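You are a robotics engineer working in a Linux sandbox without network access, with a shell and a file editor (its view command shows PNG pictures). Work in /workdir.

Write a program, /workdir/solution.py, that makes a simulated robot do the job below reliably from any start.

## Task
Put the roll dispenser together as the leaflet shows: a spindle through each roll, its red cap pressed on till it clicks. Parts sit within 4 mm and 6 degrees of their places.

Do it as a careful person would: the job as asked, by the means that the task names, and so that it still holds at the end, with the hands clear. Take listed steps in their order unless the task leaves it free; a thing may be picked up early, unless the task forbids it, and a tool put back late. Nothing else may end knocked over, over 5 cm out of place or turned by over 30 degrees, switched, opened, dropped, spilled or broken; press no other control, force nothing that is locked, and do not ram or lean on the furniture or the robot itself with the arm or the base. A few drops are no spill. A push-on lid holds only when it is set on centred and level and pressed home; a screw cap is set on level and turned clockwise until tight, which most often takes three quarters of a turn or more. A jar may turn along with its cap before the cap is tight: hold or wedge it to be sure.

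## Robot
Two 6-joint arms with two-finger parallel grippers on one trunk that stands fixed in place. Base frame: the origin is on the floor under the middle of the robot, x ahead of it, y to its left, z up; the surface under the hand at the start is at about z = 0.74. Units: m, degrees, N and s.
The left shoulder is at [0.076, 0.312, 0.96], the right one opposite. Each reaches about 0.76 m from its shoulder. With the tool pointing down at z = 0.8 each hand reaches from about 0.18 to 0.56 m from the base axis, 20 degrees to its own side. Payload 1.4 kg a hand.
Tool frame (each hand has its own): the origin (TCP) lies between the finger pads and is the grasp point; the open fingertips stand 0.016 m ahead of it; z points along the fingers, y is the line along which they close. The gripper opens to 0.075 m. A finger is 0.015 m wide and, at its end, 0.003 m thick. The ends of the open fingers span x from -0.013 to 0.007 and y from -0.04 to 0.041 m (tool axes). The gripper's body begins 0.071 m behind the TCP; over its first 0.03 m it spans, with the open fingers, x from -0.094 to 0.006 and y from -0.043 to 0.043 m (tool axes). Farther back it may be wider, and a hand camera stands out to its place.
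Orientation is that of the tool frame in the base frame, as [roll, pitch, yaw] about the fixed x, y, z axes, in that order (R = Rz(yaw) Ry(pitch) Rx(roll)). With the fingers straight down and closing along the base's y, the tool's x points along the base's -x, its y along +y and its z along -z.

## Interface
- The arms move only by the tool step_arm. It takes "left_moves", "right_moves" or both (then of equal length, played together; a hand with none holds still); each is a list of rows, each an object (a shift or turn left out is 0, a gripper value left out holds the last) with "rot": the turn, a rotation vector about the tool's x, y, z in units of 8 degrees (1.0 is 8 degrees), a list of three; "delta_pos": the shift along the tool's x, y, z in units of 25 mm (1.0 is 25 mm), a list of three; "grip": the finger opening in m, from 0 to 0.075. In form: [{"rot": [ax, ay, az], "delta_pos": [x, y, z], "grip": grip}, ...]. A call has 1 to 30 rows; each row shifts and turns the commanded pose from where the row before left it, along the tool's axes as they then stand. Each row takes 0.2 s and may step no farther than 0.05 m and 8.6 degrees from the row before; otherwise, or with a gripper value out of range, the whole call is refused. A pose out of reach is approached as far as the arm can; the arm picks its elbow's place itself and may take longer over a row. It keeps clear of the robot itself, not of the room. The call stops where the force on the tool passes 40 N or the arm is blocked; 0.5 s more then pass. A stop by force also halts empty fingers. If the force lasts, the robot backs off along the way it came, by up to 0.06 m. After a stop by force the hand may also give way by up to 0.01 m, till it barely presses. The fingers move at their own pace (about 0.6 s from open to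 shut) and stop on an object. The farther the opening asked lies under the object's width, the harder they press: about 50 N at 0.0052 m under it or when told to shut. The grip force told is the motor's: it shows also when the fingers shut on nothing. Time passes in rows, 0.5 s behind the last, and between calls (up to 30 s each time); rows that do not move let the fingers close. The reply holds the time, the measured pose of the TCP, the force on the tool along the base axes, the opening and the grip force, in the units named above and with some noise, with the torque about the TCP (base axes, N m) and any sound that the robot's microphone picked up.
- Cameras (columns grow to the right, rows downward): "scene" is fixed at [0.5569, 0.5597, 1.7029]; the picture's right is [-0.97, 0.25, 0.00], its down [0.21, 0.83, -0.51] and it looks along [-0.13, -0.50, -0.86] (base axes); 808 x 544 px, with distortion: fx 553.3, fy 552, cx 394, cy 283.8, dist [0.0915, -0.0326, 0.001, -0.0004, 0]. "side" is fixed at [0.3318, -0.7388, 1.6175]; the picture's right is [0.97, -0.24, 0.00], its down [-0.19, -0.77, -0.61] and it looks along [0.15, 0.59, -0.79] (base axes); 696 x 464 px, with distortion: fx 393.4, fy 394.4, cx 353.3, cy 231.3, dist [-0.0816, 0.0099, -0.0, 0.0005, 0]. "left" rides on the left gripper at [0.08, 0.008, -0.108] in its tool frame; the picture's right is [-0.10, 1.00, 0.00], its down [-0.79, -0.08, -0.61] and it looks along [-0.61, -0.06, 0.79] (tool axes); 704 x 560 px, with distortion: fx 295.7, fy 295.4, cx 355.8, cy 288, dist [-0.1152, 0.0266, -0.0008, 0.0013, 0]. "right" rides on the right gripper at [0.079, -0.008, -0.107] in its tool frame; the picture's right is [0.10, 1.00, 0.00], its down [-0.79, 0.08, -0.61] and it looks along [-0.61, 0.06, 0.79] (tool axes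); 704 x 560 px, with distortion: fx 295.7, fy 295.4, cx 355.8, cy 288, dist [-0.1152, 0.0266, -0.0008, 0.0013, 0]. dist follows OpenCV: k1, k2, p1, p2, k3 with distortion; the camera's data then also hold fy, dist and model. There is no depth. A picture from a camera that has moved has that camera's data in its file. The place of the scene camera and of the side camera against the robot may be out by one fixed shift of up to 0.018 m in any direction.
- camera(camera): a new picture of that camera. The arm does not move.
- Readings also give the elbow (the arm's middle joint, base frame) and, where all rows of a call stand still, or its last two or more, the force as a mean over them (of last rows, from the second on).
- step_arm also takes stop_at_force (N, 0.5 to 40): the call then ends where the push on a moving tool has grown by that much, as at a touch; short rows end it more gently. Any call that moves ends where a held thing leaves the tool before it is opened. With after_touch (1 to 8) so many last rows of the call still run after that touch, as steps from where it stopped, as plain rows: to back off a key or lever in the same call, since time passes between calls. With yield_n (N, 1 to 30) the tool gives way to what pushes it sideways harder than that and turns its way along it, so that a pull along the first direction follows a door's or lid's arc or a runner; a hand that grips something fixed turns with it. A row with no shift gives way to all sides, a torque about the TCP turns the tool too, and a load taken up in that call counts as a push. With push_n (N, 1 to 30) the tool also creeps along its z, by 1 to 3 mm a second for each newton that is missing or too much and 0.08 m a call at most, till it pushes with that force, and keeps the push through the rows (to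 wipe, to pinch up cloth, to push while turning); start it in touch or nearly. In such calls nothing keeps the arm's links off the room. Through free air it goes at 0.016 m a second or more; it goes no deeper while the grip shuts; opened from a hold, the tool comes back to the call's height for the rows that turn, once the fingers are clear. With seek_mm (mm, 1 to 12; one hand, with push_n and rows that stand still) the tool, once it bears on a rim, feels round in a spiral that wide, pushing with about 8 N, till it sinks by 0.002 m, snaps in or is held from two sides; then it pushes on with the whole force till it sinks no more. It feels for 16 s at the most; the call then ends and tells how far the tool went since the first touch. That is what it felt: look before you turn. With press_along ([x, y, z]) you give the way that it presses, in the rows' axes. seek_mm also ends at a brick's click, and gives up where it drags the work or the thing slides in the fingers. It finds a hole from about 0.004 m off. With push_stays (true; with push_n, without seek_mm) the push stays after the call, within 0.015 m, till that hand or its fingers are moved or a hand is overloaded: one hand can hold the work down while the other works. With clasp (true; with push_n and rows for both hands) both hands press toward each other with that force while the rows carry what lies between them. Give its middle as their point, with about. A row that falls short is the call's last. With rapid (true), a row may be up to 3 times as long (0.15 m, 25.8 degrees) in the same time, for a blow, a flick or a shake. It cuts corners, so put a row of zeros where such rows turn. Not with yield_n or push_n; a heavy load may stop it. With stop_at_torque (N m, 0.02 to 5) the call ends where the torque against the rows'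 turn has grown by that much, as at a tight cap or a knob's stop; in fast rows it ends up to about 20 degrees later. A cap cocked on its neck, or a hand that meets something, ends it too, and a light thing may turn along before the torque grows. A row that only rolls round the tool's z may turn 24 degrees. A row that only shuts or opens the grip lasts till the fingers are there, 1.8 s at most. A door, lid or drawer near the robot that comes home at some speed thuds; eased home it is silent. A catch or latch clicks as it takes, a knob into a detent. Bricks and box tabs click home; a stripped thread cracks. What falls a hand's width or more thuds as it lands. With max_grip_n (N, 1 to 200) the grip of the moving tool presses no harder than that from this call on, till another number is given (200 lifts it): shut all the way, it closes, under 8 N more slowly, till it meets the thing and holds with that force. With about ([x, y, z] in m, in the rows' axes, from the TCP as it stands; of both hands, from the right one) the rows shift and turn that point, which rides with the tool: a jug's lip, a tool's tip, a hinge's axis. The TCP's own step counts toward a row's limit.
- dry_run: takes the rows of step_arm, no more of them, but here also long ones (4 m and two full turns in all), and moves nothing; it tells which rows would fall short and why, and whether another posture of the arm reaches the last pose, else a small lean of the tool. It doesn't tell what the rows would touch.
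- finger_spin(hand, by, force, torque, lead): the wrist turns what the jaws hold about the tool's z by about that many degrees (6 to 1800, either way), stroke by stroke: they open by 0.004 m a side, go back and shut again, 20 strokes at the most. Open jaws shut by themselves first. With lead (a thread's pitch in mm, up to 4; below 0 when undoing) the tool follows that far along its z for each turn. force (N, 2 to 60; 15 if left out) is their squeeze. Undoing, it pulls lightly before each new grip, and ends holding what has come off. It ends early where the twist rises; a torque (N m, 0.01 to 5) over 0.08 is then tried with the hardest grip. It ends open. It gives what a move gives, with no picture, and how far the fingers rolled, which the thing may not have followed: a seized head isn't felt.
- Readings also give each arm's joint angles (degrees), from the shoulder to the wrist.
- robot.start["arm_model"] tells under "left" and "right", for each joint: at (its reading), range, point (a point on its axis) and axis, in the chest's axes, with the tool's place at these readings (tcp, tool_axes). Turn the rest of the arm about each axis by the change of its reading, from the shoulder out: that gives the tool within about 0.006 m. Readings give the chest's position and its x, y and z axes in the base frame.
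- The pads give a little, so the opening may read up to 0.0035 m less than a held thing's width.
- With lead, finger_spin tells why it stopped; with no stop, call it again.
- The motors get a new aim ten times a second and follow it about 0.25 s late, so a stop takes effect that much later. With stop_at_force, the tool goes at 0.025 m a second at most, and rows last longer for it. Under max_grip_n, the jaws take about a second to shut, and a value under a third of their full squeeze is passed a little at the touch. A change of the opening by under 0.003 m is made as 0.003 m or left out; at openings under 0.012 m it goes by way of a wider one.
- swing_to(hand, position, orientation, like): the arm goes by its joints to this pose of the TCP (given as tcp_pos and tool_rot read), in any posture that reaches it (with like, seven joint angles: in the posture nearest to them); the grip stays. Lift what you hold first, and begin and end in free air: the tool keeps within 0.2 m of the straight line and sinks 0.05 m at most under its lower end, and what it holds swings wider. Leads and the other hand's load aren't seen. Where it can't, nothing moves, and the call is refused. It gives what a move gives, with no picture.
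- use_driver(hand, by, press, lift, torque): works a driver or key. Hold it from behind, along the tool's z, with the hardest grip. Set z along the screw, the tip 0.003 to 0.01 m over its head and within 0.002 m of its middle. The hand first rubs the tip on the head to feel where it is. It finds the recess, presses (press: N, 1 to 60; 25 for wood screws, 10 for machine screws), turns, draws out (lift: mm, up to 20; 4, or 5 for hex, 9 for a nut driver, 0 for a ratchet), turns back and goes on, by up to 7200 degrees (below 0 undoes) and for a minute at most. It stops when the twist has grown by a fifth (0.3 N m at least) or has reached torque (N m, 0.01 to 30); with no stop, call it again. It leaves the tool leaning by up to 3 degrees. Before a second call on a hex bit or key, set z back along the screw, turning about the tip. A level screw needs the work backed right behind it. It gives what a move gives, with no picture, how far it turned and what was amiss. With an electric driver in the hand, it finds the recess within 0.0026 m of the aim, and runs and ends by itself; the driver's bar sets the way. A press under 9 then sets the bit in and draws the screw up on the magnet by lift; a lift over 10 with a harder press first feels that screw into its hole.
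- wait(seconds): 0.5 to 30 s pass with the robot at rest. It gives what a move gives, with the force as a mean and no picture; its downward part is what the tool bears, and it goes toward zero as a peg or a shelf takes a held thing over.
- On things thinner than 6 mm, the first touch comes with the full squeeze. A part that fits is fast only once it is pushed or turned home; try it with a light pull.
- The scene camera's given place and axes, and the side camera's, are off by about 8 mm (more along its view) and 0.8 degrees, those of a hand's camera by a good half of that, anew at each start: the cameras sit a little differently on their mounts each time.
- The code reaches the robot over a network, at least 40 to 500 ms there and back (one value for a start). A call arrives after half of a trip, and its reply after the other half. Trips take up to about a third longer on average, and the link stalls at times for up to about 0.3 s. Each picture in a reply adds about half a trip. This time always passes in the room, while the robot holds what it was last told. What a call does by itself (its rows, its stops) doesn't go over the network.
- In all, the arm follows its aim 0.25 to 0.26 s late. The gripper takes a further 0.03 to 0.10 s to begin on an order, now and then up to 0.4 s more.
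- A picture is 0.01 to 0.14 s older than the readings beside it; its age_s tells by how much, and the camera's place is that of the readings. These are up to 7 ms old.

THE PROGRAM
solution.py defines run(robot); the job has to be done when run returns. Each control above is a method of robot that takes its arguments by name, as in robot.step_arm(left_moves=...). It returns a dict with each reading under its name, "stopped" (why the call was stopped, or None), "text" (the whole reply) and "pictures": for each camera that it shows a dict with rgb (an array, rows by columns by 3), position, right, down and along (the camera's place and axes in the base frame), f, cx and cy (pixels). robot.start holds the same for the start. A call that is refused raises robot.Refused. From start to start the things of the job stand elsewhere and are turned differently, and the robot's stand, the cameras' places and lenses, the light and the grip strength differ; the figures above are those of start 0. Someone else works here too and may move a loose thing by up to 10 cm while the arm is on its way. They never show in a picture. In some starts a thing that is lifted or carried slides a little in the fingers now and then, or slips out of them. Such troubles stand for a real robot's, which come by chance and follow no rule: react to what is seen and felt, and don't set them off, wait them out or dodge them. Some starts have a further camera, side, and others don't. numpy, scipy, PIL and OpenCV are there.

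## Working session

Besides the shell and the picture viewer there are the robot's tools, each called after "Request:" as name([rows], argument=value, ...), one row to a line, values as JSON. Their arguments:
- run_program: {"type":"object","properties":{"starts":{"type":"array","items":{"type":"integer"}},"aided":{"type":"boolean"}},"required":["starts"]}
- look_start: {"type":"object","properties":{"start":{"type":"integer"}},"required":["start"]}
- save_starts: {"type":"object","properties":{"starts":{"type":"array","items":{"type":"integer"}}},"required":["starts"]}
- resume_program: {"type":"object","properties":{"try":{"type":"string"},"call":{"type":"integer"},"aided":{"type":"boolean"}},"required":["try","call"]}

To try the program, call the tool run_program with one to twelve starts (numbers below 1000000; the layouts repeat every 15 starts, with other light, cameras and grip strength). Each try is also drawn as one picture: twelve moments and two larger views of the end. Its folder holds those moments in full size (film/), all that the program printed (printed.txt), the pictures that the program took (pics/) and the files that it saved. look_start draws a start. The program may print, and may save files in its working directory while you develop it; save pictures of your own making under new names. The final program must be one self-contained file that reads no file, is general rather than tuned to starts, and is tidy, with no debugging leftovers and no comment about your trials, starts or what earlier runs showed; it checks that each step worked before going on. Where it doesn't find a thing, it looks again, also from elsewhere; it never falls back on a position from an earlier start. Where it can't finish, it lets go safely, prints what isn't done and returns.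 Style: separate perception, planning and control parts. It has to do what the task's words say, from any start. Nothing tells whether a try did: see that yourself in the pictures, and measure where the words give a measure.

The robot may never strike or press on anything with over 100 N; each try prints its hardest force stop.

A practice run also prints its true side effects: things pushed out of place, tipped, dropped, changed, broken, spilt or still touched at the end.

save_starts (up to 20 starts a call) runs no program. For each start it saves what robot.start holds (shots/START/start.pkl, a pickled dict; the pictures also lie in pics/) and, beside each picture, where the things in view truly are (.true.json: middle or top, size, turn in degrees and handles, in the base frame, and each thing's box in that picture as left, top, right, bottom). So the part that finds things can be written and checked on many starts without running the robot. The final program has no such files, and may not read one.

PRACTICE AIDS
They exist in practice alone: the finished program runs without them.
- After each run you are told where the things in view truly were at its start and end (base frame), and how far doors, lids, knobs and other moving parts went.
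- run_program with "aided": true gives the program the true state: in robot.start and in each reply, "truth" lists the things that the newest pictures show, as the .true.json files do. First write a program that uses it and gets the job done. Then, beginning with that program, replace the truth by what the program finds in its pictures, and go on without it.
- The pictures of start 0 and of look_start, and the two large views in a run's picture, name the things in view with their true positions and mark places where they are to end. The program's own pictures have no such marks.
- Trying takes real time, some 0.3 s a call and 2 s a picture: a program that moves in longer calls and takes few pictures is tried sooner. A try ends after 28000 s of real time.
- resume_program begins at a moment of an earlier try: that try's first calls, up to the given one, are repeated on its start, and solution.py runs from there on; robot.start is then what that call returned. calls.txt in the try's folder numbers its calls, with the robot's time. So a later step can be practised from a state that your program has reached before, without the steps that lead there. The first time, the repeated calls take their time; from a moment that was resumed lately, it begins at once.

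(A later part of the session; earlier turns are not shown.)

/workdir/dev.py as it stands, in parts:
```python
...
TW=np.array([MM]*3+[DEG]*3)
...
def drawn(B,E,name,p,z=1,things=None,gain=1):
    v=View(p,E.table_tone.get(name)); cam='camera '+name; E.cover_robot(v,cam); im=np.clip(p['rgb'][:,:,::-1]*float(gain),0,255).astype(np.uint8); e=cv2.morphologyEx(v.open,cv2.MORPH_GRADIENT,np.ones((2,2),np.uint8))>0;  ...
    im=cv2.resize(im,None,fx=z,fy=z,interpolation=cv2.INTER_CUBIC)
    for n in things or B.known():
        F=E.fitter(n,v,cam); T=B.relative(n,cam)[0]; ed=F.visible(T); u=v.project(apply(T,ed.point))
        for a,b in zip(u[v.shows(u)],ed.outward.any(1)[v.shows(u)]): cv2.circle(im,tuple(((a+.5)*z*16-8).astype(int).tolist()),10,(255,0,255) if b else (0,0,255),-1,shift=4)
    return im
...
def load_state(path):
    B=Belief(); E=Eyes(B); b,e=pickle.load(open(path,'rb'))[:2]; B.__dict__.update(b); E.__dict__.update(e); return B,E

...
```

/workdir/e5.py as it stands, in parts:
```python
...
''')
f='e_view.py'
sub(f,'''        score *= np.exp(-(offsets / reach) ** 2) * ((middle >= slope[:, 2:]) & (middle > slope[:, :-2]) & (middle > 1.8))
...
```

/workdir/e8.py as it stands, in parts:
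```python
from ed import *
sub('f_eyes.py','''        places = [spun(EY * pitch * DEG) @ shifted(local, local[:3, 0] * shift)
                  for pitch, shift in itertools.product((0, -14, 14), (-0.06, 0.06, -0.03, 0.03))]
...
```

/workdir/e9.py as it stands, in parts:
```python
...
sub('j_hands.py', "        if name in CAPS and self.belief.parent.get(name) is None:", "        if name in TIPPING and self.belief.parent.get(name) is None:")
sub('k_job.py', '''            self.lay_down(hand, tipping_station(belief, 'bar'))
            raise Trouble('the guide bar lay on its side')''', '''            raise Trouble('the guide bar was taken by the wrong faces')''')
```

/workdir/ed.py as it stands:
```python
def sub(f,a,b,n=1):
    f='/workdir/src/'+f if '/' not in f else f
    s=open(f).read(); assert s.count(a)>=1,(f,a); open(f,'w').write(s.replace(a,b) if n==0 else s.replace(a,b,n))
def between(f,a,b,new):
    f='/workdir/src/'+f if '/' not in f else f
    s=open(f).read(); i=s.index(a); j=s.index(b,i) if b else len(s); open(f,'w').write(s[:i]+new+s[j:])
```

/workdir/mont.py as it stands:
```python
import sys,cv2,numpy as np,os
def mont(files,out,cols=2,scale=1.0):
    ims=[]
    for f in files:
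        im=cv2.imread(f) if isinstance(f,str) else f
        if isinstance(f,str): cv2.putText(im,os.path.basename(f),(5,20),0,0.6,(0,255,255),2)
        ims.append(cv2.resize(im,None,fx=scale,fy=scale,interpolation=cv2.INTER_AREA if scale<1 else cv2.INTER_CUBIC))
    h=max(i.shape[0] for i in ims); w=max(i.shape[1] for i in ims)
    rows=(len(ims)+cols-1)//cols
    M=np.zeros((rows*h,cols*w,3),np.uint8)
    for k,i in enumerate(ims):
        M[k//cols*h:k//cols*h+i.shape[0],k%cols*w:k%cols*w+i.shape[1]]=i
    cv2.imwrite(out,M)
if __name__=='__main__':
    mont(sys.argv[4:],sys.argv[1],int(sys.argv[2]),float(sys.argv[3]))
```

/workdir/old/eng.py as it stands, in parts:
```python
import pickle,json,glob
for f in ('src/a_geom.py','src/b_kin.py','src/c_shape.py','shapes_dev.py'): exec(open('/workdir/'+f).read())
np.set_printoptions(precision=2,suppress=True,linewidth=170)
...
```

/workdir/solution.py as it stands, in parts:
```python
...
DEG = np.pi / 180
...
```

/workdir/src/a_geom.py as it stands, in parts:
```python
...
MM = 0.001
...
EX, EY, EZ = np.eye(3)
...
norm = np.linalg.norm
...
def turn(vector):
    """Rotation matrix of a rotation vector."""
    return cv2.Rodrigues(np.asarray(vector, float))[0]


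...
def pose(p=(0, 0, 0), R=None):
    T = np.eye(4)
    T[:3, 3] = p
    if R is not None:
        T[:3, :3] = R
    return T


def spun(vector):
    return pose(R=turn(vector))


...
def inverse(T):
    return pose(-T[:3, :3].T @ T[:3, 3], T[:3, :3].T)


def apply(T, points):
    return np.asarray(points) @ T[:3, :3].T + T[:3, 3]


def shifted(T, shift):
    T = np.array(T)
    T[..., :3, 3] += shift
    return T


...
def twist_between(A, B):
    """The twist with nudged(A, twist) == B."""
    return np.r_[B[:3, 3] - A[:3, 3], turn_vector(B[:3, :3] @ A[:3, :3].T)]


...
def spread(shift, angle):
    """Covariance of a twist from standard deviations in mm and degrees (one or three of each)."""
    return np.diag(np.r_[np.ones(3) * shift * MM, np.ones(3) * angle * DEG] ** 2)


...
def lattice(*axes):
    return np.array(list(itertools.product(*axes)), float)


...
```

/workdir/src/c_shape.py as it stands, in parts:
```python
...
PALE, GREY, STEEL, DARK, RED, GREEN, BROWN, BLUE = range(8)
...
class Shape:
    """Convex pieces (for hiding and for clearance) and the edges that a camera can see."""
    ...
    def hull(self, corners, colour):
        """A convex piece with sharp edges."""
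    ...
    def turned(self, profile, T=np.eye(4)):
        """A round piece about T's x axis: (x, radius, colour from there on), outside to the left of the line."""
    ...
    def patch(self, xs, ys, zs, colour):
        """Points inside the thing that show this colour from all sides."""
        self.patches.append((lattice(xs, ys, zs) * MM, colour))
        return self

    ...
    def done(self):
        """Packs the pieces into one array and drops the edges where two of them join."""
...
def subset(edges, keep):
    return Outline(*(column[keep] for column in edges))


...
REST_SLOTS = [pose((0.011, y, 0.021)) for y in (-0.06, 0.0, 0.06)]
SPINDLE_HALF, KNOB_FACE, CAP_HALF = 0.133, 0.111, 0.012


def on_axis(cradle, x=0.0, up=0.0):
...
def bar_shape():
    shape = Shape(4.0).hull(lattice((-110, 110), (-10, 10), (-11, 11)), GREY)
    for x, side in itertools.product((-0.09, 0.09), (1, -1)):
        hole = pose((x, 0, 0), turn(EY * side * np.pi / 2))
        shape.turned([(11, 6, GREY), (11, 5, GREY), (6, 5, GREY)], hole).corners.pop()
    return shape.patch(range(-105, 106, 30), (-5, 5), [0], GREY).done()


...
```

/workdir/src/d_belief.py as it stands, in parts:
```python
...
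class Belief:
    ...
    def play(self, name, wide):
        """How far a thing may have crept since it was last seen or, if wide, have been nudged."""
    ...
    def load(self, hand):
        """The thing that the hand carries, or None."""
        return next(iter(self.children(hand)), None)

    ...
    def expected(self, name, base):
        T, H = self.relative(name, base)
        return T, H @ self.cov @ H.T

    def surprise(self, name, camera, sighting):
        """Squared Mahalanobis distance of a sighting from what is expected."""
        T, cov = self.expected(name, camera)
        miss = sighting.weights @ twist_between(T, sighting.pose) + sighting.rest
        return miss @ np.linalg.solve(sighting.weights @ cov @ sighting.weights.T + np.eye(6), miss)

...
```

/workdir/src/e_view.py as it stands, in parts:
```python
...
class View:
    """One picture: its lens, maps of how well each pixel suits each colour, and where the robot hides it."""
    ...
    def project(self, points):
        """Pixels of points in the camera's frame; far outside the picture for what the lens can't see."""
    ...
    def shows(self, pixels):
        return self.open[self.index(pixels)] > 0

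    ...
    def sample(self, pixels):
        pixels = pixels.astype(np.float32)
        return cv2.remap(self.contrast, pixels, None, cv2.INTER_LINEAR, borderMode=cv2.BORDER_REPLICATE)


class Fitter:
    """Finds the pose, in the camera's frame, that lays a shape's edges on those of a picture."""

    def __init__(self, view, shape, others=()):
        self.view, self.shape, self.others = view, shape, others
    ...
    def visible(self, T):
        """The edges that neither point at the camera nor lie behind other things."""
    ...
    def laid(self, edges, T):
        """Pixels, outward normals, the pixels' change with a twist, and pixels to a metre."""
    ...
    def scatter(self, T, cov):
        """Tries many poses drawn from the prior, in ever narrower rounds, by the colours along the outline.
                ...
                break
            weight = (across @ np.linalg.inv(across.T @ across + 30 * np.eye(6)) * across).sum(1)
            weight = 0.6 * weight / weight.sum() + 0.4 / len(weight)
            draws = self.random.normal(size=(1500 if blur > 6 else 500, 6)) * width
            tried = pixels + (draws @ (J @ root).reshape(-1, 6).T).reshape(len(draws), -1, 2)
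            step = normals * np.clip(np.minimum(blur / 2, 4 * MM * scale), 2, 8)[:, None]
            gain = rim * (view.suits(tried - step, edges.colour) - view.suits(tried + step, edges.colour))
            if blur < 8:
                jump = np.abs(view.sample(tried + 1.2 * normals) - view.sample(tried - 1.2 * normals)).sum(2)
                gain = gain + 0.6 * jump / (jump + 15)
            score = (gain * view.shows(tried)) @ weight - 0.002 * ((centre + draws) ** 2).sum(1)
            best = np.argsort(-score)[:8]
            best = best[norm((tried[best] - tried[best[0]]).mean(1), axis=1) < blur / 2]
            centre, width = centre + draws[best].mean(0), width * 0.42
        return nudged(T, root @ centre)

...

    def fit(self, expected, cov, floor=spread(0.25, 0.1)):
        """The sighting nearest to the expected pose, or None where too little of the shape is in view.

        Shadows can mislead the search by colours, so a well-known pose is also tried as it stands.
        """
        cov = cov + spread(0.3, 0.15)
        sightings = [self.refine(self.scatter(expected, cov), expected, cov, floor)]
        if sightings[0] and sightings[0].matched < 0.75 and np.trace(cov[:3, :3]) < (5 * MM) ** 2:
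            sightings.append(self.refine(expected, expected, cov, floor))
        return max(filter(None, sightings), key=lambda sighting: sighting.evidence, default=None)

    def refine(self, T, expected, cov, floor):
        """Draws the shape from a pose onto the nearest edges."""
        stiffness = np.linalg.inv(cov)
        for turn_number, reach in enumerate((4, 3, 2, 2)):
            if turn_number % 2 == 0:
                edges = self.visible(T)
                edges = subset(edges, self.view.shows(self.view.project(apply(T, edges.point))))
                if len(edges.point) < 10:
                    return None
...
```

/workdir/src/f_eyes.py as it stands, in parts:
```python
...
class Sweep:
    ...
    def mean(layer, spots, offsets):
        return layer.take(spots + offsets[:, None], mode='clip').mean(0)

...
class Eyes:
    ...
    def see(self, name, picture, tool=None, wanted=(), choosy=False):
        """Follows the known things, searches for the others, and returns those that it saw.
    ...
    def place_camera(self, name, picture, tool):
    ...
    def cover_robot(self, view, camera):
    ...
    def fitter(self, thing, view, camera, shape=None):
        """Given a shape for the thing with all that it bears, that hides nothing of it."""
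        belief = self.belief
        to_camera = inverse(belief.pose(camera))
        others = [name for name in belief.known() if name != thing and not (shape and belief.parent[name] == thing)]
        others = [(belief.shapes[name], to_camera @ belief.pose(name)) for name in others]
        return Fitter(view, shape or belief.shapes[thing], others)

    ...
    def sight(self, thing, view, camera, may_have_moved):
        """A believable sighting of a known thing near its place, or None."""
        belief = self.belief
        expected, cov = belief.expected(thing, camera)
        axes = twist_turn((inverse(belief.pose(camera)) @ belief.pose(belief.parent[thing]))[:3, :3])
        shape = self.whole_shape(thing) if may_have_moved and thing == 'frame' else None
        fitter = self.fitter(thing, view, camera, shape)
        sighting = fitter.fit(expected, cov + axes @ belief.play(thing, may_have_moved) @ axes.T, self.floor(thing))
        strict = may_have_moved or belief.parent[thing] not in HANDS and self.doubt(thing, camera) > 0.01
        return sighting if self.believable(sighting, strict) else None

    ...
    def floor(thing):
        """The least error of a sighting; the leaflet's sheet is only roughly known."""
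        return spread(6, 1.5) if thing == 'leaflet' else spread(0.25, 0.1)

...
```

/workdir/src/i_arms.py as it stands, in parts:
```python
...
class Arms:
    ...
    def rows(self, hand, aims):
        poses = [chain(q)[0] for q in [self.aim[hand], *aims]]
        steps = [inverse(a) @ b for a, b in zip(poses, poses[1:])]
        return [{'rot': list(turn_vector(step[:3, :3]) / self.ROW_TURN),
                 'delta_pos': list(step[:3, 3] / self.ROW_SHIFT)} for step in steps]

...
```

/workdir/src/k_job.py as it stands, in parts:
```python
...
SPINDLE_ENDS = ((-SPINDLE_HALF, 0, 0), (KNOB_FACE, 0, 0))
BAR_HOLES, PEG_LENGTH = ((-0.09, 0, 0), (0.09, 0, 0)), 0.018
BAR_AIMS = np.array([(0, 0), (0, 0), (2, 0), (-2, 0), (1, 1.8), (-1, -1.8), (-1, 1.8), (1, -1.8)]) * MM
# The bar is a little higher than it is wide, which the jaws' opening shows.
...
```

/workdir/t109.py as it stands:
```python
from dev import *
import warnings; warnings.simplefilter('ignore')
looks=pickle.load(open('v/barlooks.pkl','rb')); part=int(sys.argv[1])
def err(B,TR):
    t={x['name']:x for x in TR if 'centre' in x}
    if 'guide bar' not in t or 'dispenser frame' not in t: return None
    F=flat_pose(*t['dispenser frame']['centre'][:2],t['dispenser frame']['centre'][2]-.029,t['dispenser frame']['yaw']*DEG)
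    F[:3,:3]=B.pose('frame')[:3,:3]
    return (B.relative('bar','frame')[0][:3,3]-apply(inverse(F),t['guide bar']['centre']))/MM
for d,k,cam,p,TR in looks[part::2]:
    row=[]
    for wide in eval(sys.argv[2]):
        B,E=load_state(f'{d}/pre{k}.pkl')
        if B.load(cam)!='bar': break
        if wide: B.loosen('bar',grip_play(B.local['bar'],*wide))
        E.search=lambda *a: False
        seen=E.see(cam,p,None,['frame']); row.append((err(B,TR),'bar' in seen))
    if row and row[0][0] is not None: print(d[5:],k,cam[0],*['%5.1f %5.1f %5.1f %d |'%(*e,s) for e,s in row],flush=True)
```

View /workdir/v/a.png

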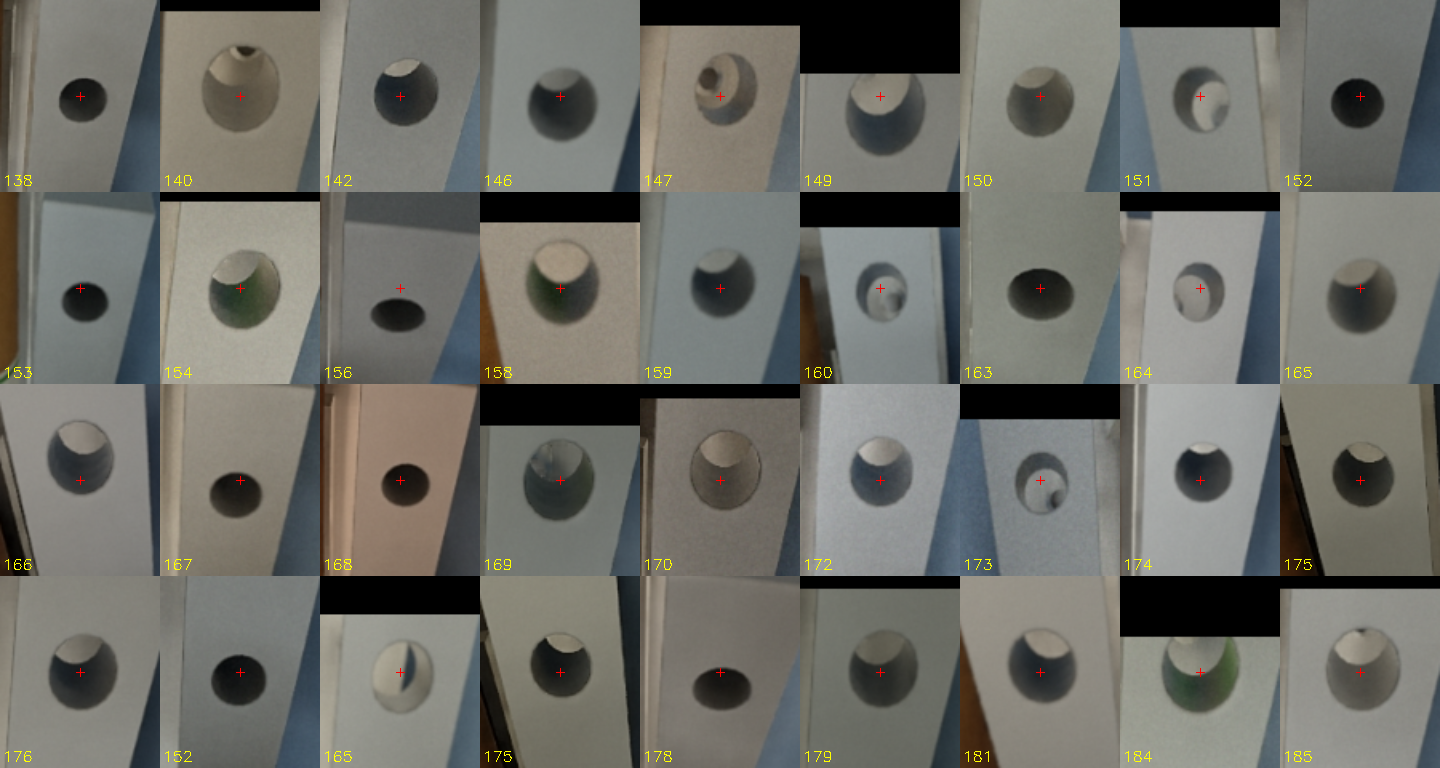

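```bash
cd /workdir; cat > e1.py <<'E'
from ed import *
sub('e_view.py','''    def fit(self, expected, cov, floor=spread(0.25, 0.1)):
        """The sighting nearest to the expected pose, or None where too little of the shape is in view.

        Shadows can mislead the search by colours, so a well-known pose is also tried as it stands.
        """
        cov = cov + spread(0.3, 0.15)
        sightings = [self.refine(self.scatter(expected, cov), expected, cov, floor)]
''','''    def onto_hole(self, T, holes):
        """The pose, slid so that the rim of the nearest of these holes lies on the clearest round edge."""
        hole, edges = holes[norm(apply(T, holes), axis=1).argmin()], self.visible(T)
        rim = subset(edges, norm((edges.point - hole)[:, :2], axis=1) < 6 * MM)
        if len(rim.point) < 8:
            return T
        shifts = lattice(np.arange(-12, 12.1, 0.25), np.arange(-1.5, 1.6, 0.25), [0]) * MM @ T[:3, :3].T
        tried = self.view.project(apply(T, rim.point) + shifts[:, None])
        scores = (self.view.jump(tried, self.laid(rim, T)[1]) * self.view.shows(tried)).mean(1)
        return shifted(T, shifts[scores.argmax()])

    def fit(self, expected, cov, floor=spread(0.25, 0.1), holes=None):
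        """The sighting nearest to the expected pose, or None where too little of the shape is in view.

        Shadows can mislead the search by colours, so a well-known pose is also tried as it stands.
        """
        cov = cov + spread(0.3, 0.15)
        sightings = [self.refine(self.scatter(expected, cov), expected, cov, floor)]
        if sightings[0] and holes is not None:
            sightings.append(self.refine(self.onto_hole(sightings[0].pose, holes), expected, cov, floor))
''')
sub('e_view.py','''                jump = np.abs(view.sample(tried + 1.2 * normals) - view.sample(tried - 1.2 * normals)).sum(2)
                gain = gain + 0.6 * jump / (jump + 15)
''','''                gain = gain + 0.6 * view.jump(tried, normals)
''')
sub('e_view.py','''borderMode=cv2.BORDER_REPLICATE)
''','''borderMode=cv2.BORDER_REPLICATE)

    def jump(self, pixels, normals):
        """How plainly, from 0 to 1, the picture changes along the normals."""
        change = np.abs(self.sample(pixels + 1.2 * normals) - self.sample(pixels - 1.2 * normals)).sum(2)
        return change / (change + 15)
''')
sub('f_eyes.py','''        sighting = fitter.fit(expected, cov + axes @ belief.play(thing, may_have_moved) @ axes.T, self.floor(thing))
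''','''        holes = BAR_HOLES if thing == 'bar' and camera == f'camera {belief.parent[thing]}' else None
        cov = cov + axes @ belief.play(thing, may_have_moved) @ axes.T
        sighting = fitter.fit(expected, cov, self.floor(thing), holes)
''')
sub('k_job.py','''BAR_HOLES, PEG_LENGTH = ((-0.09, 0, 0), (0.09, 0, 0)), 0.018
''','')
sub('c_shape.py','''SPINDLE_HALF, KNOB_FACE, CAP_HALF = 0.133, 0.111, 0.012
''','''SPINDLE_HALF, KNOB_FACE, CAP_HALF = 0.133, 0.111, 0.012
BAR_HOLES, PEG_LENGTH = lattice((-0.09, 0.09), [0], [0]), 0.018
''')
sub('c_shape.py','''    for x, side in itertools.product((-0.09, 0.09), (1, -1)):
        hole = pose((x, 0, 0), turn(EY * side * np.pi / 2))
''','''    for middle, side in itertools.product(BAR_HOLES, (1, -1)):
        hole = pose(middle, turn(EY * side * np.pi / 2))
''')
E
python3 e1.py; grep -n "def lattice" -A4 src/a_geom.py; sed -n 1,25p dev.py; (python3 t109.py 0 "[None]" > v/b0.txt & python3 t109.py 1 "[None]" > v/b1.txt; wait); cat v/b0.txt v/b1.txt | sort | awk '{if($1!=l){printf "\n%s: ",$1; l=$1}; printf "[%s %s %s%s] ",$4,$5,$6,($7==1?"":"!")}' | cut -c5-250
```

```text
126:def lattice(*axes):
127-    return np.array(list(itertools.product(*axes)), float)
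128-
129-
130-def line_of_poses(A, B, step, angle_step=6 * DEG):
import pickle,json,glob,time,sys,os
for f in sorted(glob.glob('/workdir/src/[a-w]_*.py')): exec(compile(open(f).read(),f,'exec'))
from mont import mont
np.set_printoptions(precision=2,suppress=True,linewidth=190)
def truth(start):
    T={}
    for f in glob.glob(f'/workdir/shots/{start}/pics/*.true.json'):
        for t in json.load(open(f))['things']:
            if 'centre' in t: T[(t['name'],tuple(t['centre']))]=t
    return [T[k] for k in sorted(T)]
def start_of(s): return pickle.load(open(f'/workdir/shots/{s}/start.pkl','rb'))
TW=np.array([MM]*3+[DEG]*3)
KIND={'dispenser frame':['frame'],'spindle rest':['rest'],'food bag refill':['green roll'],'cling film refill':['white roll'],'baking paper refill':['brown roll'],'guide bar':['bar'],'spindle':list(SPINDLES),'end cap':list(CAPS)}
def read_pose(r,h): return pose(r[h+'_tcp_pos'],Rotation.from_euler('xyz',r[h+'_tool_rot'],degrees=True).as_matrix())
def compare(B,TR):
    out=[]
    for n in THINGS:
        if not B.knows(n): out.append(n+':-'); continue
        T=B.pose(n); c=[t for t in TR if n in KIND.get(t['name'],[])]
        if not c: out.append('%s:(%.3f %.3f %.0f)'%(n,T[0,3],T[1,3],heading(T)/DEG)); continue
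        t=min(c,key=lambda t:norm(t['centre'][:2]-T[:2,3])); yaw=t['yaw']-(90 if n in SPINDLES+CAPS else 0)
        out.append('%s:%d/%d'%(n.replace('spindle ','s').replace(' roll','').replace('ap ',''),norm(t['centre'][:2]-T[:2,3])/MM,wrap(heading(T)/DEG-yaw,180 if n in ROLLS+('bar','rest') else 360)))
    return ' '.join(out)
def drawn(B,E,name,p,z=1,things=None,gain=1):
    v=View(p,E.table_tone.get(name)); cam='camera '+name; E.cover_robot(v,cam); im=np.clip(p['rgb'][:,:,::-1]*float(gain),0,255).astype(np.uint8); e=cv2.morphologyEx(v.open,cv2.MORPH_GRADIENT,np.ones((2,2),np.uint8))>0; im[e]=(0,200,200)

start138: [-1.3 -1.4 -1.0] [-1.1 -1.5 -0.1] [-1.6 -1.5 -1.4] 
start140: [-1.3 -0.3 -1.7] [-1.3 0.4 -1.2] [-2.2 0.2 -1.6] 
start142: [-1.0 -0.3 -1.3] [-1.7 -0.6 -1.1] [-3.5 0.3 -1.7] 
start146: [0.3 -0.1 -0.3] [0.8 -0.2 -1.9] [0.8 -0.3 -1.1] 
start147: [-0.6 -0.2 -0.6] [-1.0 -0.3 -1.2] [-2.0 0.2 -1.3] [-2.0 0.6 -1.2!] 
start149: [1.0 -0.8 -0.9] [-0.7 -0.6 -2.0] [-0.5 -0.0 -1.3] 
start150: [1.9 -0.6 -0.1] [1.2 -0.4 -0.2] [1.4 -0.5 -0.1] [1.2 0.4 -0.3] 
start151: [-0.1 -0.6 -0.7] [0.0 -0.3 -0.7] [-0.2 -0.3 -0.9] 
start152: [-0.3 0.7 -0.2] [-0.9 0.1 -0.7] [-0.6 0.0 -0.4] [-1.5 0.4 -0.2] 
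start153: [-1.5 -0.4 -2.0] [-1.8 -0.0 -0.8] [-1.6 -0.7 -1.2] [-1.8 -0.7 -0.8] 
start154: [-0.2 -0.6 -1.6] [-1.5 -0.1 -2.7] [-0.3 0.0 -0.4] [0.2 0.2 -1.1] [0.1 0.0 -0.9] 
start156: [0.2 0.2 0.5] [-0.1 0.3 -1.3] [0.5 0.4 -0.8] [-0.3 0.3 -1.1] [-0.1 0.1 -1.3] 
start158: [-0.3 0.3 0.3] [-4.5 0.5 0.5] [-4.4 0.4 0.8] [0.4 0.3 0.9] [-0.5 -0.1 0.4] [1.4 0.9 3.0] [-2.2 -0.0 -0.8] 
start159: [-1.7 -0.6 0.1] [-2.4 0.1 -0.7] [-0.4 0.4 3.7] [-0.7 0.0 -1.0] [-4.6 -0.6 -1.8] 
start160: [0.3 0.2 -1.3] [-0.6 0.3 1.6] [0.3 0.5 0.8] 
start163: [0.0 0.0 -0.7] [-0.2 -0.5 -0.6] [-0.4 -0.2 -0.5] 
start164: [0.6 -0.0 -0.7] [0.2 -0.2 -0.8] [0.1 -0.3 1.5] 
start165: [1.0 0.2 -0.1] [1.3 -0.4 0.3] [-0.3 0.3 -1.1] [-0.6 0.1 -1.2] 
start166: [0.4 -0.9 0.8] [0.2 -0.9 0.2] [-0.9 -0.1 -2.0] 
start167: [0.2 -0.2 -1.1] [1.0 0.5 -0.6] [0.3 0.3 -0.8] 
start168: [-0.3 -0.1 -0.4] [-0.8 -0.1 -0.4] [-2.0 -0.4 -0.9] [-1.3 -0.2 -0.9] [-1.7 0.5 -0.7] [-1.6 -0.2 -0.3] [-2.5 0.4 0.4] [-0.7 0.0 0.6] [-1.0 -0.5 0.0] [-0.9 0.0 -1.2] 
start169: [0.1 0.1 -1.3] [0.5 -0.3 -0.9] [0.3 0.3 -1.8] [0.1 0.1 -0.9] 
start170: [-1.0 -0.7 -0.9] [-1.7 0.3 -1.6] [-1.8 0.0 -1.0] 
start172: [0.5 0.1 0.5] [-0.4 -0.5 -1.1] [-3.1 0.1 -0.4] 
start173: [-1.2 0.2 -0.6] [-1.3 -0.3 -1.0] [-0.9 -0.2 -2.0] 
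start174: [0.1 -0.4 -0.9] [-1.0 -0.4 -1.1] [2.8 1.4 2.8] [0.6 -0.6 2.1] 
start175: [1.0 -1.0 -0.5] [0.4 -0.2 -0.9] [0.4 -1.0 -0.6] 
start176: [0.2 0.4 -0.2] [0.5 0.1 0.0] [-0.3 0.4 -1.2] 
start152: [0.7 -0.3 -0.8] [0.6 -0.2 -0.9] [-0.1 -0.4 -0.5] [-0.2 -0.2 -0.6] 
start165: [3.0 -1.2 -2.8!] [-4.9 -0.6 -1.2] [-4.8 -1.1 -2.1!] [1.8 0.1 -1.2] [-5.1 -0.5 -3.1] [-8.4 -0.7 -3.6] [-7.9 -1.2 -3.2] [0.5 0.3 -1.5] [0.3 -0.9 -1.9] [-9.8 -0.4 -4.9] [1.3 0.4 0.2] [0.5 -0.5 -0.8] [0.1 -0.4 -0.8] 
start175: [2.0 -0.0 0.5] [2.0 -0.3 1.1] [0.6 0.3 -0.7] [0.8 -0.7 -0.8] [-0.0 -1.0 -0.3] 
start178: [-0.1 -0.2 -0.4] [-1.1 -0.8 -0.6] [-0.5 -0.3 0.7] 
start179: [0.8 0.1 -1.0] [-2.5 0.6 -0.8!] [0.5 0.1 -2.4] [-0.1 0.4 -0.9] 
start181: [0.1 0.1 -1.0] [-0.7 0.1 -0.9] [-0.9 1.1 -1.5] 
start184: [-4.9 -0.2 -1.5] [-4.3 -0.2 -2.1] [-4.5 -0.4 -2.0!] [0.6 0.6 -0.9] [1.0 0.3 -0.3] [0.8 0.5 -0.8] 
start185: [-0.2 0.6 -1.2] [-0.8 1.1 -1.8] [-1.0 0.5 -1.2] 
start188: [-2.0 0.2 -1.1] [-1.2 -0.3 -0.8] [-1.9 -0.5 -1.3] 
```

```bash
cd /workdir; cat v/b0.txt v/b1.txt | sort | grep -E "040_start(184|165)" | head -16; cat > t111.py <<'E'
from dev import *
import warnings; warnings.simplefilter('ignore')
looks=pickle.load(open('v/barlooks.pkl','rb'))
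tiles=[]
for spec in sys.argv[1:]:
    run,k=spec.split(':')
    d,k,cam,p,TR=[l for l in looks if run in l[0] and l[1]==int(k)][0]
    B,E=load_state(f'{d}/pre{k}.pkl'); E.search=lambda *a: False
    orig=Fitter.refine
    def ref(self,T,expected,cov,floor):
        s=orig(self,T,expected,cov,floor)
        if self.shape is B.shapes['bar'] and s: print(spec,'start',twist_between(np.eye(4),inverse(expected)@T)/TW,'end',twist_between(np.eye(4),inverse(expected)@s.pose)/TW,'%.2f %.0f ends %.2f col %.2f sur %.0f'%(s.matched,s.evidence,s.ends,s.coloured,B.surprise('bar','camera '+cam,s)))
        return s
    Fitter.refine=ref
    print(E.see(cam,p,None,['frame'])); Fitter.refine=orig
    tiles.append(drawn(B,E,cam,p,z=1.6)[:720,300:900])
cv2.imwrite('v/a.png',np.hstack(tiles))
E
```

```text
040_start165 391 r   3.0  -1.2  -2.8 0 |
040_start165 394 r  -4.9  -0.6  -1.2 1 |
040_start165 396 r  -4.8  -1.1  -2.1 0 |
040_start165 407 r   1.8   0.1  -1.2 1 |
040_start165 416 r  -5.1  -0.5  -3.1 1 |
040_start165 424 r  -8.4  -0.7  -3.6 1 |
040_start165 431 r  -7.9  -1.2  -3.2 1 |
040_start165 440 r   0.5   0.3  -1.5 1 |
040_start165 447 r   0.3  -0.9  -1.9 1 |
040_start165 455 r  -9.8  -0.4  -4.9 1 |
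040_start165 484 r   1.3   0.4   0.2 1 |
040_start165 488 r   0.5  -0.5  -0.8 1 |
040_start165 495 r   0.1  -0.4  -0.8 1 |
040_start184 364 r  -4.9  -0.2  -1.5 1 |
040_start184 368 r  -4.3  -0.2  -2.1 1 |
040_start184 375 r  -4.5  -0.4  -2.0 0 |
```

```bash
cd /workdir; python3 t111.py 040_start184:364 040_start165:391
```

```text
040_start184:364 start [-5.29  0.3  -0.73  1.86 -0.22  0.06] end [-5.33 -0.08 -1.32 -0.03 -0.03  0.06] 0.84 68 ends 0.58 col 0.97 sur 12
040_start184:364 start [ 0.17 -0.08 -1.31 -0.03 -0.03  0.06] end [ 0.31 -0.2  -1.79 -0.13 -0.32  0.14] 0.77 50 ends 1.00 col 1.00 sur 2
040_start184:364 start [-5.29  0.29 -0.72  1.76 -0.19  0.03] end [-5.31 -0.09 -1.28 -0.03 -0.04  0.06] 0.84 68 ends 0.58 col 0.97 sur 12
040_start184:364 start [ 0.19 -0.08 -1.27 -0.03 -0.04  0.06] end [ 0.32 -0.22 -1.79 -0.14 -0.33  0.15] 0.73 45 ends 1.00 col 1.00 sur 2
{'white roll', 'frame', 'bar', 'leaflet', 'brown roll', 'green roll'}
040_start165:391 start [-0.52  0.03  2.61  0.14  0.15 -0.08] end [-0.29 -0.12  2.21  0.04 -0.14  0.13] 0.89 64 ends 0.36 col 1.00 sur 3
040_start165:391 start [-0.29 -0.12  2.21  0.04 -0.14  0.13] end [-0.29 -0.12  2.2   0.04 -0.13  0.13] 0.89 64 ends 0.36 col 1.00 sur 3
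040_start165:391 start [-0.62 -0.01  2.36  0.2   0.39 -0.14] end [-0.3  -0.13  2.19  0.04 -0.13  0.14] 0.89 64 ends 0.36 col 1.00 sur 2
040_start165:391 start [-0.3  -0.13  2.19  0.04 -0.13  0.14] end [-0.3  -0.13  2.19  0.04 -0.12  0.14] 0.89 64 ends 0.36 col 1.00 sur 2
040_start165:391 start [-9.35 -0.37  1.33 -0.67 -1.99  0.28] end [-9.44 -0.58  0.33 -0.41 -1.51  0.41] 0.81 58 ends 0.69 col 1.00 sur 43
040_start165:391 start [ 0.05 -0.76  0.58 -0.41 -1.51  0.41] end [-0.01 -0.4   0.89 -0.12 -1.3   0.35] 0.81 59 ends 0.31 col 1.00 sur 3
040_start165:391 start [-0.62 -0.01  2.36  0.2   0.39 -0.14] end [-0.29 -0.12  2.2   0.04 -0.14  0.13] 0.89 64 ends 0.36 col 1.00 sur 3
040_start165:391 start [-0.29 -0.12  2.2   0.04 -0.14  0.13] end [-0.28 -0.12  2.19  0.04 -0.13  0.13] 0.89 64 ends 0.36 col 1.00 sur 3
040_start165:391 start [-0.55 -0.01  2.66  0.01  0.28 -0.1 ] end [-0.29 -0.12  2.19  0.04 -0.13  0.13] 0.89 64 ends 0.36 col 1.00 sur 3
040_start165:391 start [-0.29 -0.12  2.19  0.04 -0.13  0.13] end [-0.28 -0.12  2.19  0.05 -0.13  0.13] 0.89 64 ends 0.36 col 1.00 sur 3
040_start165:391 start [-9.32 -0.53  1.42 -1.47 -1.83  0.32] end [-9.44 -0.57  0.32 -0.45 -1.51  0.4 ] 0.82 59 ends 0.69 col 1.00 sur 43
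040_start165:391 start [ 0.06 -0.75  0.57 -0.45 -1.51  0.4 ] end [ 0.01 -0.39  0.88 -0.14 -1.32  0.34] 0.81 59 ends 0.31 col 1.00 sur 3
040_start165:391 start [-0.52  0.01  2.61 -0.02  0.12 -0.09] end [-0.3  -0.13  2.19  0.03 -0.12  0.14] 0.88 62 ends 0.36 col 1.00 sur 2
040_start165:391 start [-3.11 -0.61  4.74  0.48  1.82 -0.51] end [-0.85 -0.32  7.39 -0.26  1.1  -0.11] 0.78 51 ends 0.91 col 1.00 sur 6
040_start165:391 start [-7.42 -1.79  5.4  -0.92  3.52 -0.85] end [-5.84 -0.69 10.56 -0.2  -0.07  0.13] 0.61 28 ends 0.25 col 1.00 sur 15
040_start165:391 start [0. 0. 0. 0. 0. 0.] end [ 1.77 -1.    5.26 -0.67 -1.21  0.88] 0.38 -2 ends 0.19 col 1.00 sur 6
040_start165:391 start [-2.67 -1.97  8.26 -0.8  -1.63  0.09] end [-2.98 -2.12  9.44 -1.36 -2.04  0.49] 0.42 6 ends 0.33 col 1.00 sur 19
040_start165:391 start [0. 0. 0. 0. 0. 0.] end [-0.89 -0.01 -1.24  0.01  1.89  0.3 ] 0.28 -18 ends 0.00 col 0.98 sur 1
040_start165:391 start [34.27 -1.21 -6.61  0.6  -2.37  0.26] end [35.81 -1.33 -3.52 -0.22 -3.69  0.84] 0.65 42 ends 0.33 col 1.00 sur 11
040_start165:391 start [-11.48   0.01   2.48   0.16   2.13  -0.54] end [-17.44  -0.03   2.08   0.02  -0.58   0.19] 0.67 27 ends 0.18 col 1.00 sur 2
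040_start165:391 start [ 6.93 -1.13 -4.38  0.18 -2.75  0.43] end [ 7.59 -1.18 -2.82 -0.24 -3.58  0.81] 0.70 50 ends 0.33 col 1.00 sur 3
040_start165:391 start [-25.97   0.37   4.13   0.05   0.7   -0.3 ] end [-29.17   0.     2.86   0.04   0.61   0.01] 0.76 48 ends 0.73 col 1.00 sur 6
040_start165:391 start [ 23.7    0.02 -20.66   0.35 -19.2   -0.24] end [ 27.2   -2.2  -16.96  -0.14 -19.58   1.26] 0.57 33 ends 0.24 col 1.00 sur 18
040_start165:391 start [-16.76  -2.25   2.4   -0.12  -3.36  -2.25] end [-17.01  -1.42   5.14   0.22  -4.91  -1.78] 0.59 17 ends 0.27 col 1.00 sur 7
040_start165:391 start [ 20.79  -0.79  -6.92  -0.39 -13.81  -0.31] end [ 23.2   -0.53  -2.35  -0.12 -15.61   0.42] 0.80 58 ends 0.62 col 1.00 sur 10
040_start165:391 start [-23.02   0.33   4.81   1.23 -12.71  -0.08] end [-25.39   1.37   9.79   0.2  -17.18   0.83] 0.68 36 ends 1.00 col 1.00 sur 18
040_start165:391 start [ 0.87 -1.69  5.49 -0.94  3.77  1.27] end [ 3.54 -3.12  2.58 -0.47  6.31  1.73] 0.44 14 ends 0.00 col 1.00 sur 8
040_start165:391 start [ -8.18   0.47 -11.36  -0.61  -0.81   1.08] end [ 27.51   0.18 -18.4    0.05  12.47   0.32] 0.63 21 ends 0.27 col 0.89 sur 12
040_start165:391 start [-13.58  -1.14   6.18  -1.26   5.21   1.26] end [-13.68  -2.37   3.11  -0.72   7.94   1.41] 0.49 21 ends 0.16 col 1.00 sur 12
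040_start165:391 start [-25.37   0.45   5.22   0.9   13.67   0.09] end [-28.87   0.03   2.95   0.21  14.46   0.02] 0.77 46 ends 0.12 col 1.00 sur 12
{'white roll', 'frame', 'brown roll', 'green roll'}
```

View /workdir/v/a.png

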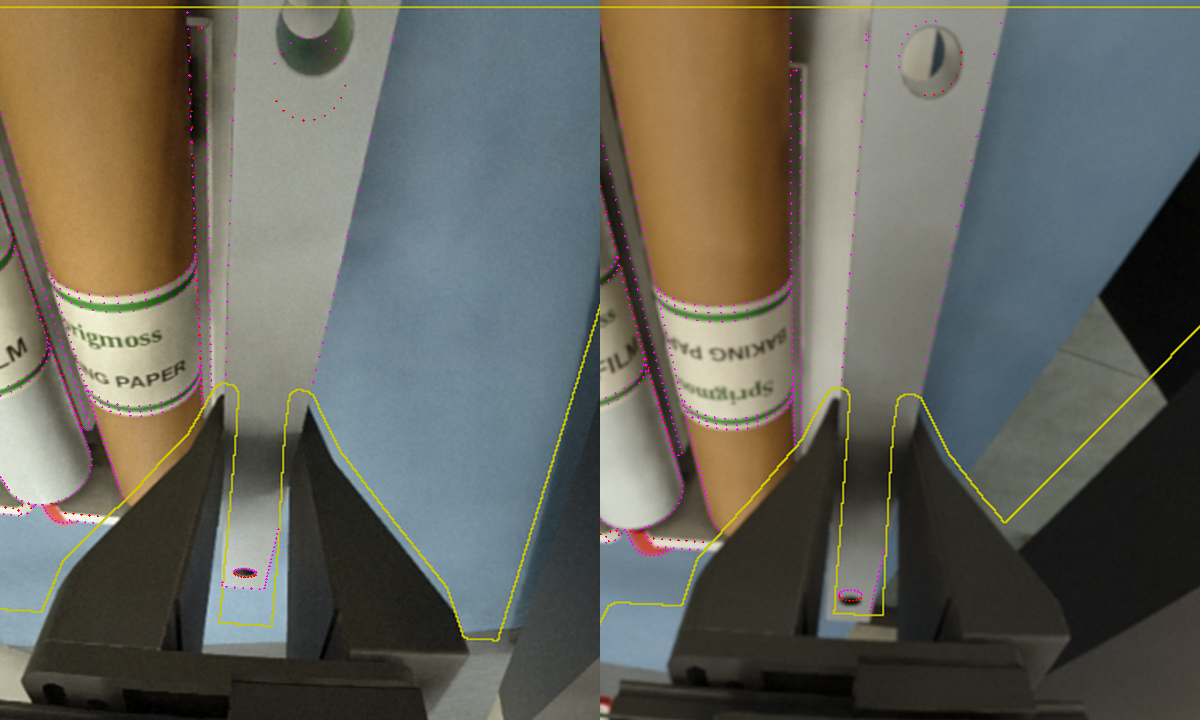

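```bash
cd /workdir; cat > t112.py <<'E'
from dev import *
import warnings; warnings.simplefilter('ignore')
looks=pickle.load(open('v/barlooks.pkl','rb'))
def bar(w,r=5,hx=.09,L=110):
    shape = Shape(4.0).hull(lattice((-L, L), (-w/2, w/2), (-11, 11)), GREY)
    for x, side in itertools.product((-hx,hx), (1, -1)):
        shape.turned([(11, 6, GREY), (11, r, GREY), (6, r, GREY)], pose((x,0,0), turn(EY * side * np.pi / 2))).corners.pop()
    return shape.patch(range(-105, 106, 30), (-5, 5), [0], GREY).done()
V=eval(sys.argv[1]); S=[bar(*v) for v in V]
seen=set(); rows=[]
for d,k,cam,p,TR in looks:
    if d in seen: continue
    seen.add(d)
    B,E=load_state(f'{d}/pre{k}.pkl')
    if B.load(cam)!='bar': continue
    E.place_camera(cam,p,None)
    view=View(p,E.table_tone.get(cam)); E.cover_robot(view,'camera '+cam)
    ex,cov=B.expected('bar','camera '+cam); cov=cov+spread(3,1.5)
    row=[]
    for s in S:
        F=Fitter(view,s); T=F.refine(ex,ex,cov,spread(.25,.1)).pose
        T=F.onto_hole(T,BAR_HOLES)
        best=None
        for dp in (0,-.5,.5,-1,1):
            h=BAR_HOLES[norm(apply(T,BAR_HOLES),axis=1).argmin()]
            T2=T@pose(h)@spun(EY*dp*DEG)@pose(-h)
            r=F.refine(T2,ex,cov,spread(.25,.1)); r=F.refine(r.pose,ex,cov,spread(.25,.1))
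            if best is None or r.evidence>best.evidence: best=r
        row.append(best.evidence)
    rows.append(row)
    if len(sys.argv)>2: print(d[-3:],np.array(row).round(0))
for v,m in zip(V,np.mean(rows,0)): print(v,'%.1f'%m)
E
python3 t112.py "[(19.2,),(19.5,),(19.75,),(20,),(20.3,)]" 1 & python3 t112.py "[(20,4.7),(20,5.3),(19.75,5,.09,109.5),(19.75,5,.09,110.5)]" > v/c.txt; wait; cat v/c.txt
```

```text
138 [87. 93. 95. 94. 85.]
140 [75. 79. 88. 89. 83.]
142 [65. 67. 75. 77. 77.]
146 [75. 77. 77. 84. 92.]
147 [54. 65. 67. 65. 62.]
149 [79. 80. 82. 82. 82.]
150 [80. 79. 80. 89. 97.]
151 [46. 49. 51. 52. 52.]
152 [ 88.  89. 100. 108.  97.]
153 [83. 71. 95. 67. 72.]
154 [65. 70. 73. 72. 75.]
156 [50. 53. 63. 68. 66.]
158 [64. 72. 76. 67. 69.]
159 [64. 63. 65. 66. 71.]
160 [40. 47. 50. 52. 52.]
163 [49. 57. 60. 69. 69.]
164 [43. 44. 56. 57. 55.]
165 [74. 75. 78. 85. 89.]
166 [79. 91. 93. 94. 91.]
167 [ 69.  84.  96.  95. 101.]
168 [ 88.  92. 101. 103. 105.]
169 [69. 84. 91. 91. 91.]
170 [85. 90. 87. 73. 76.]
172 [79. 81. 88. 89. 87.]
173 [44. 47. 49. 53. 56.]
174 [83. 81. 83. 75. 76.]
175 [76. 84. 90. 91. 92.]
176 [74. 78. 80. 84. 89.]
152 [82. 75. 91. 96. 94.]
165 [59. 63. 67. 59. 59.]
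175 [79. 81. 91. 73. 75.]
178 [54. 61. 63. 71. 75.]
179 [65. 69. 79. 79. 78.]
181 [67. 72. 76. 78. 78.]
184 [70. 80. 83. 77. 77.]
185 [81. 84. 88. 90. 91.]
188 [52. 54. 57. 67. 67.]
(19.2,) 68.5
(19.5,) 72.5
(19.75,) 77.9
(20,) 77.9
(20.3,) 78.5
(20, 4.7) 78.9
(20, 5.3) 63.1
(19.75, 5, 0.09, 109.5) 76.4
(19.75, 5, 0.09, 110.5) 74.3
```

```bash
cd /workdir; cat > e1.py <<'E'
from ed import *
between('e_view.py','    def onto_hole(','    def refine(','''    def onto_hole(self, T, holes):
        """The pose, slid so that the rim of the nearest of these holes lies on a clear round edge, or None."""
        hole, edges = holes[norm(apply(T, holes), axis=1).argmin()], self.visible(T)
        rim = subset(edges, norm((edges.point - hole)[:, :2], axis=1) < 6 * MM)
        if len(rim.point) < 8:
            return None
        shifts = lattice(np.arange(-12, 12.1, 0.25), np.arange(-1.5, 1.6, 0.25), [0]) * MM @ T[:3, :3].T
        tried = self.view.project(apply(T, rim.point) + shifts[:, None])
        shown = self.view.shows(tried)
        scores = (self.view.jump(tried, self.laid(rim, T)[1]) * shown).sum(1) / np.maximum(shown.sum(1), 12)
        if 'LOG' in globals(): LOG.append((scores.max(), scores[norm(shifts-shifts[scores.argmax()],axis=1)>.002].max()))
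        return shifted(T, shifts[scores.argmax()]) if scores.max() > 0.3 else None

    def fit(self, expected, cov, floor=spread(0.25, 0.1), holes=None):
        """The sighting nearest to the expected pose, or None where too little of the shape is in view.

        Shadows can mislead the search by colours, so a well-known pose is also tried as it stands.
        A hole near the camera shows best how far along its length a thing lies.
        """
        cov = cov + spread(0.3, 0.15)
        sightings = [self.refine(self.scatter(expected, cov), expected, cov, floor)]
        if sightings[0] and holes is not None and (T := self.onto_hole(sightings[0].pose, holes)) is not None:
            sighting = self.refine(T, expected, cov, floor)
            return sighting and sighting._replace(ends=1.0)
        if sightings[0] and sightings[0].matched < 0.75 and np.trace(cov[:3, :3]) < (5 * MM) ** 2:
            sightings.append(self.refine(expected, expected, cov, floor))
        return max(filter(None, sightings), key=lambda sighting: sighting.evidence, default=None)

''')
sub('c_shape.py','(11, 5, GREY), (6, 5, GREY)]','(11, 4.9, GREY), (6, 4.9, GREY)]')
E
python3 e1.py; sed -e 's/^from dev import \*/from dev import *\nimport dev; dev.LOG=[]/' -e "s/for e,s in row\],flush/for e,s in row],'%.2f %.2f'%(dev.LOG[-1] if dev.LOG else (0,0)),flush/" -e 's/^    row=\[\]/    row=[]; dev.LOG.clear()/' t109.py > t113.py;  (python3 t113.py 0 "[None]" > v/b0.txt & python3 t113.py 1 "[None]" > v/b1.txt; wait); cat v/b0.txt v/b1.txt | sort | awk '{if($1!=l){printf "\n%s: ",$1; l=$1}; printf "[%s %s%s %d/%d] ",$4,$6,($7==1?"":"!"),$9*100,$10*100}' | cut -c10-250
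```

```text
138: [-1.2 -0.8 83/33] [-1.1 -0.0 83/32] [-1.5 -1.2 81/36] 
140: [-1.4 -1.7 61/30] [-1.2 -0.9 74/30] [-2.1 -1.6 75/41] 
142: [-0.8 -0.9 73/34] [-1.5 -0.8 74/33] [-3.3 -1.3 79/34] 
146: [0.2 -0.4 73/28] [0.9 -1.9 78/28] [0.9 -1.2 74/32] 
147: [-0.6 -0.1 69/33] [-1.0 -0.9 77/35] [-1.8 -1.1 75/36] [-2.0 -1.3 81/44] 
149: [0.9 -1.0 61/37] [-0.7 -2.0 70/33] [-0.5 -1.3 69/37] 
150: [2.2 0.4 72/28] [1.3 0.1 76/28] [1.5 -0.1 81/28] [1.1 -0.4 78/36] 
151: [-0.1 -0.3 62/31] [0.0 -0.5 74/38] [-0.2 -0.7 82/46] 
152: [-0.4 -0.2 82/31] [-0.9 -0.7 82/30] [-0.6 -0.3 83/30] [-1.4 -0.1 78/28] 
153: [-1.5 -1.9 83/35] [-1.8 -0.8 85/38] [-1.6 -1.2 83/37] [-1.8 -0.7 79/38] 
154: [-0.2 -1.3 75/33] [-1.3 -2.3 80/34] [-0.5 -0.1 69/49] [0.1 -1.1 80/38] [0.2 -1.0 82/44] 
156: [0.1 0.3 81/39] [-0.2 -1.4 82/38] [0.4 -0.9 81/37] [-0.3 -1.1 80/34] [-0.1 -1.3 79/34] 
158: [-0.2 0.8 63/43] [0.6 0.3 66/32] [-4.5 0.6 61/33] [-3.4 -0.8 64/34] [-0.7 0.4 72/32] [-1.2 0.2 42/31] [-2.1 -0.9 75/43] 
159: [0.6 -0.9 65/28] [-2.0 -0.1! 16/16] [-0.0 -1.0 79/45] [-0.5 -1.1 74/30] [-0.3 -1.7 79/42] 
160: [0.3 -0.9 61/33] [-0.4 1.0 78/49] [-0.1 0.7 81/48] 
163: [-0.2 -0.9 81/30] [-0.2 -0.6 81/33] [-0.4 -0.3 79/32] 
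164: [0.6 -0.7 75/35] [0.3 -1.0 80/39] [-0.1 1.7 82/44] 
165: [1.1 0.3 68/31] [1.3 0.5 71/28] [-0.1 -1.1 75/28] [-0.5 -1.3 78/37] 
166: [0.5 0.9 64/34] [-0.5 0.3 82/31] [-0.8 -1.8 17/17] 
167: [0.3 -1.0 82/35] [1.0 -0.5 82/34] [0.3 -0.8 73/32] 
168: [-0.0 -0.3 84/35] [-0.8 -0.3 85/31] [-2.0 -0.9 84/35] [-1.2 -0.9 84/33] [-1.6 -0.6 84/33] [-1.7 -0.4 84/34] [-2.1 0.7 83/35] [-0.7 0.8 70/37] [-0.9 0.3 71/40] [-1.0 -1.5 85/45] 
169: [0.4 -0.7 70/34] [0.6 -0.6 67/43] [0.4 -1.7 74/33] [-0.4 -1.5 76/41] 
170: [-1.0 -0.7 60/33] [-1.5 -1.2 73/26] [-1.8 -1.0 74/46] 
172: [0.3 0.5 72/36] [-0.3 -1.0 80/36] [-4.0 -0.4 83/43] 
173: [-1.2 -0.5 71/42] [-1.3 -0.9 79/40] [-1.0 -1.7 84/52] 
174: [0.2 -0.6 78/35] [-0.8 -0.8 82/34] [-0.6 -1.3 83/30] [0.3 1.6 82/34] 
175: [0.9 -0.6 70/32] [0.5 -0.8 80/30] [0.4 -0.4 81/33] 
176: [0.3 -0.1 75/28] [0.3 -0.1 80/28] [-0.4 -1.3 79/34] 
152: [0.8 -0.6 83/31] [0.6 -0.8 82/30] [-0.1 -0.4 81/28] [-0.1 -0.5 78/28] 
165: [2.7 -0.5 55/25] [1.8 -1.8 51/23] [2.1 -3.0 72/27] [2.1 -2.8 69/26] [2.6 -2.6 70/26] [1.6 -2.6 68/26] [1.8 -2.5 69/23] [0.8 -2.7 71/23] [0.6 -3.0 68/21] [-9.2 -6.2 67/24] [1.1 0.3 65/24] [0.8 -0.8 73/27] [0.2 -0.8 75/35] 
175: [2.1 0.5 69/32] [0.5 -0.9 65/30] [0.4 -0.8 47/31] [0.9 -0.5 81/28] [0.1 -0.0 80/33] 
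178: [-0.1 -0.3 80/32] [-1.2 -0.6 80/31] [0.0 -0.7 78/28] 
179: [1.0 -0.8 66/36] [0.6 -1.9 14/14] [0.6 -2.1 19/19] [0.3 -2.3 75/31] 
181: [0.3 -0.6 69/30] [-0.6 -1.0 76/28] [-0.9 -1.7 79/36] 
184: [0.5 -0.6 70/44] [-4.2 -2.1 69/35] [-4.4 -2.0 75/33] [0.5 -1.0 76/43] [1.0 -0.2 78/31] [1.2 0.0 71/41] 
185: [-0.0 -0.8 67/36] [-0.8 -1.7 70/27] [-1.1 -1.3 75/42] 
188: [-2.0 -1.1 82/40] [-1.2 -0.8 80/40] [-1.9 -1.3 77/37] 
```

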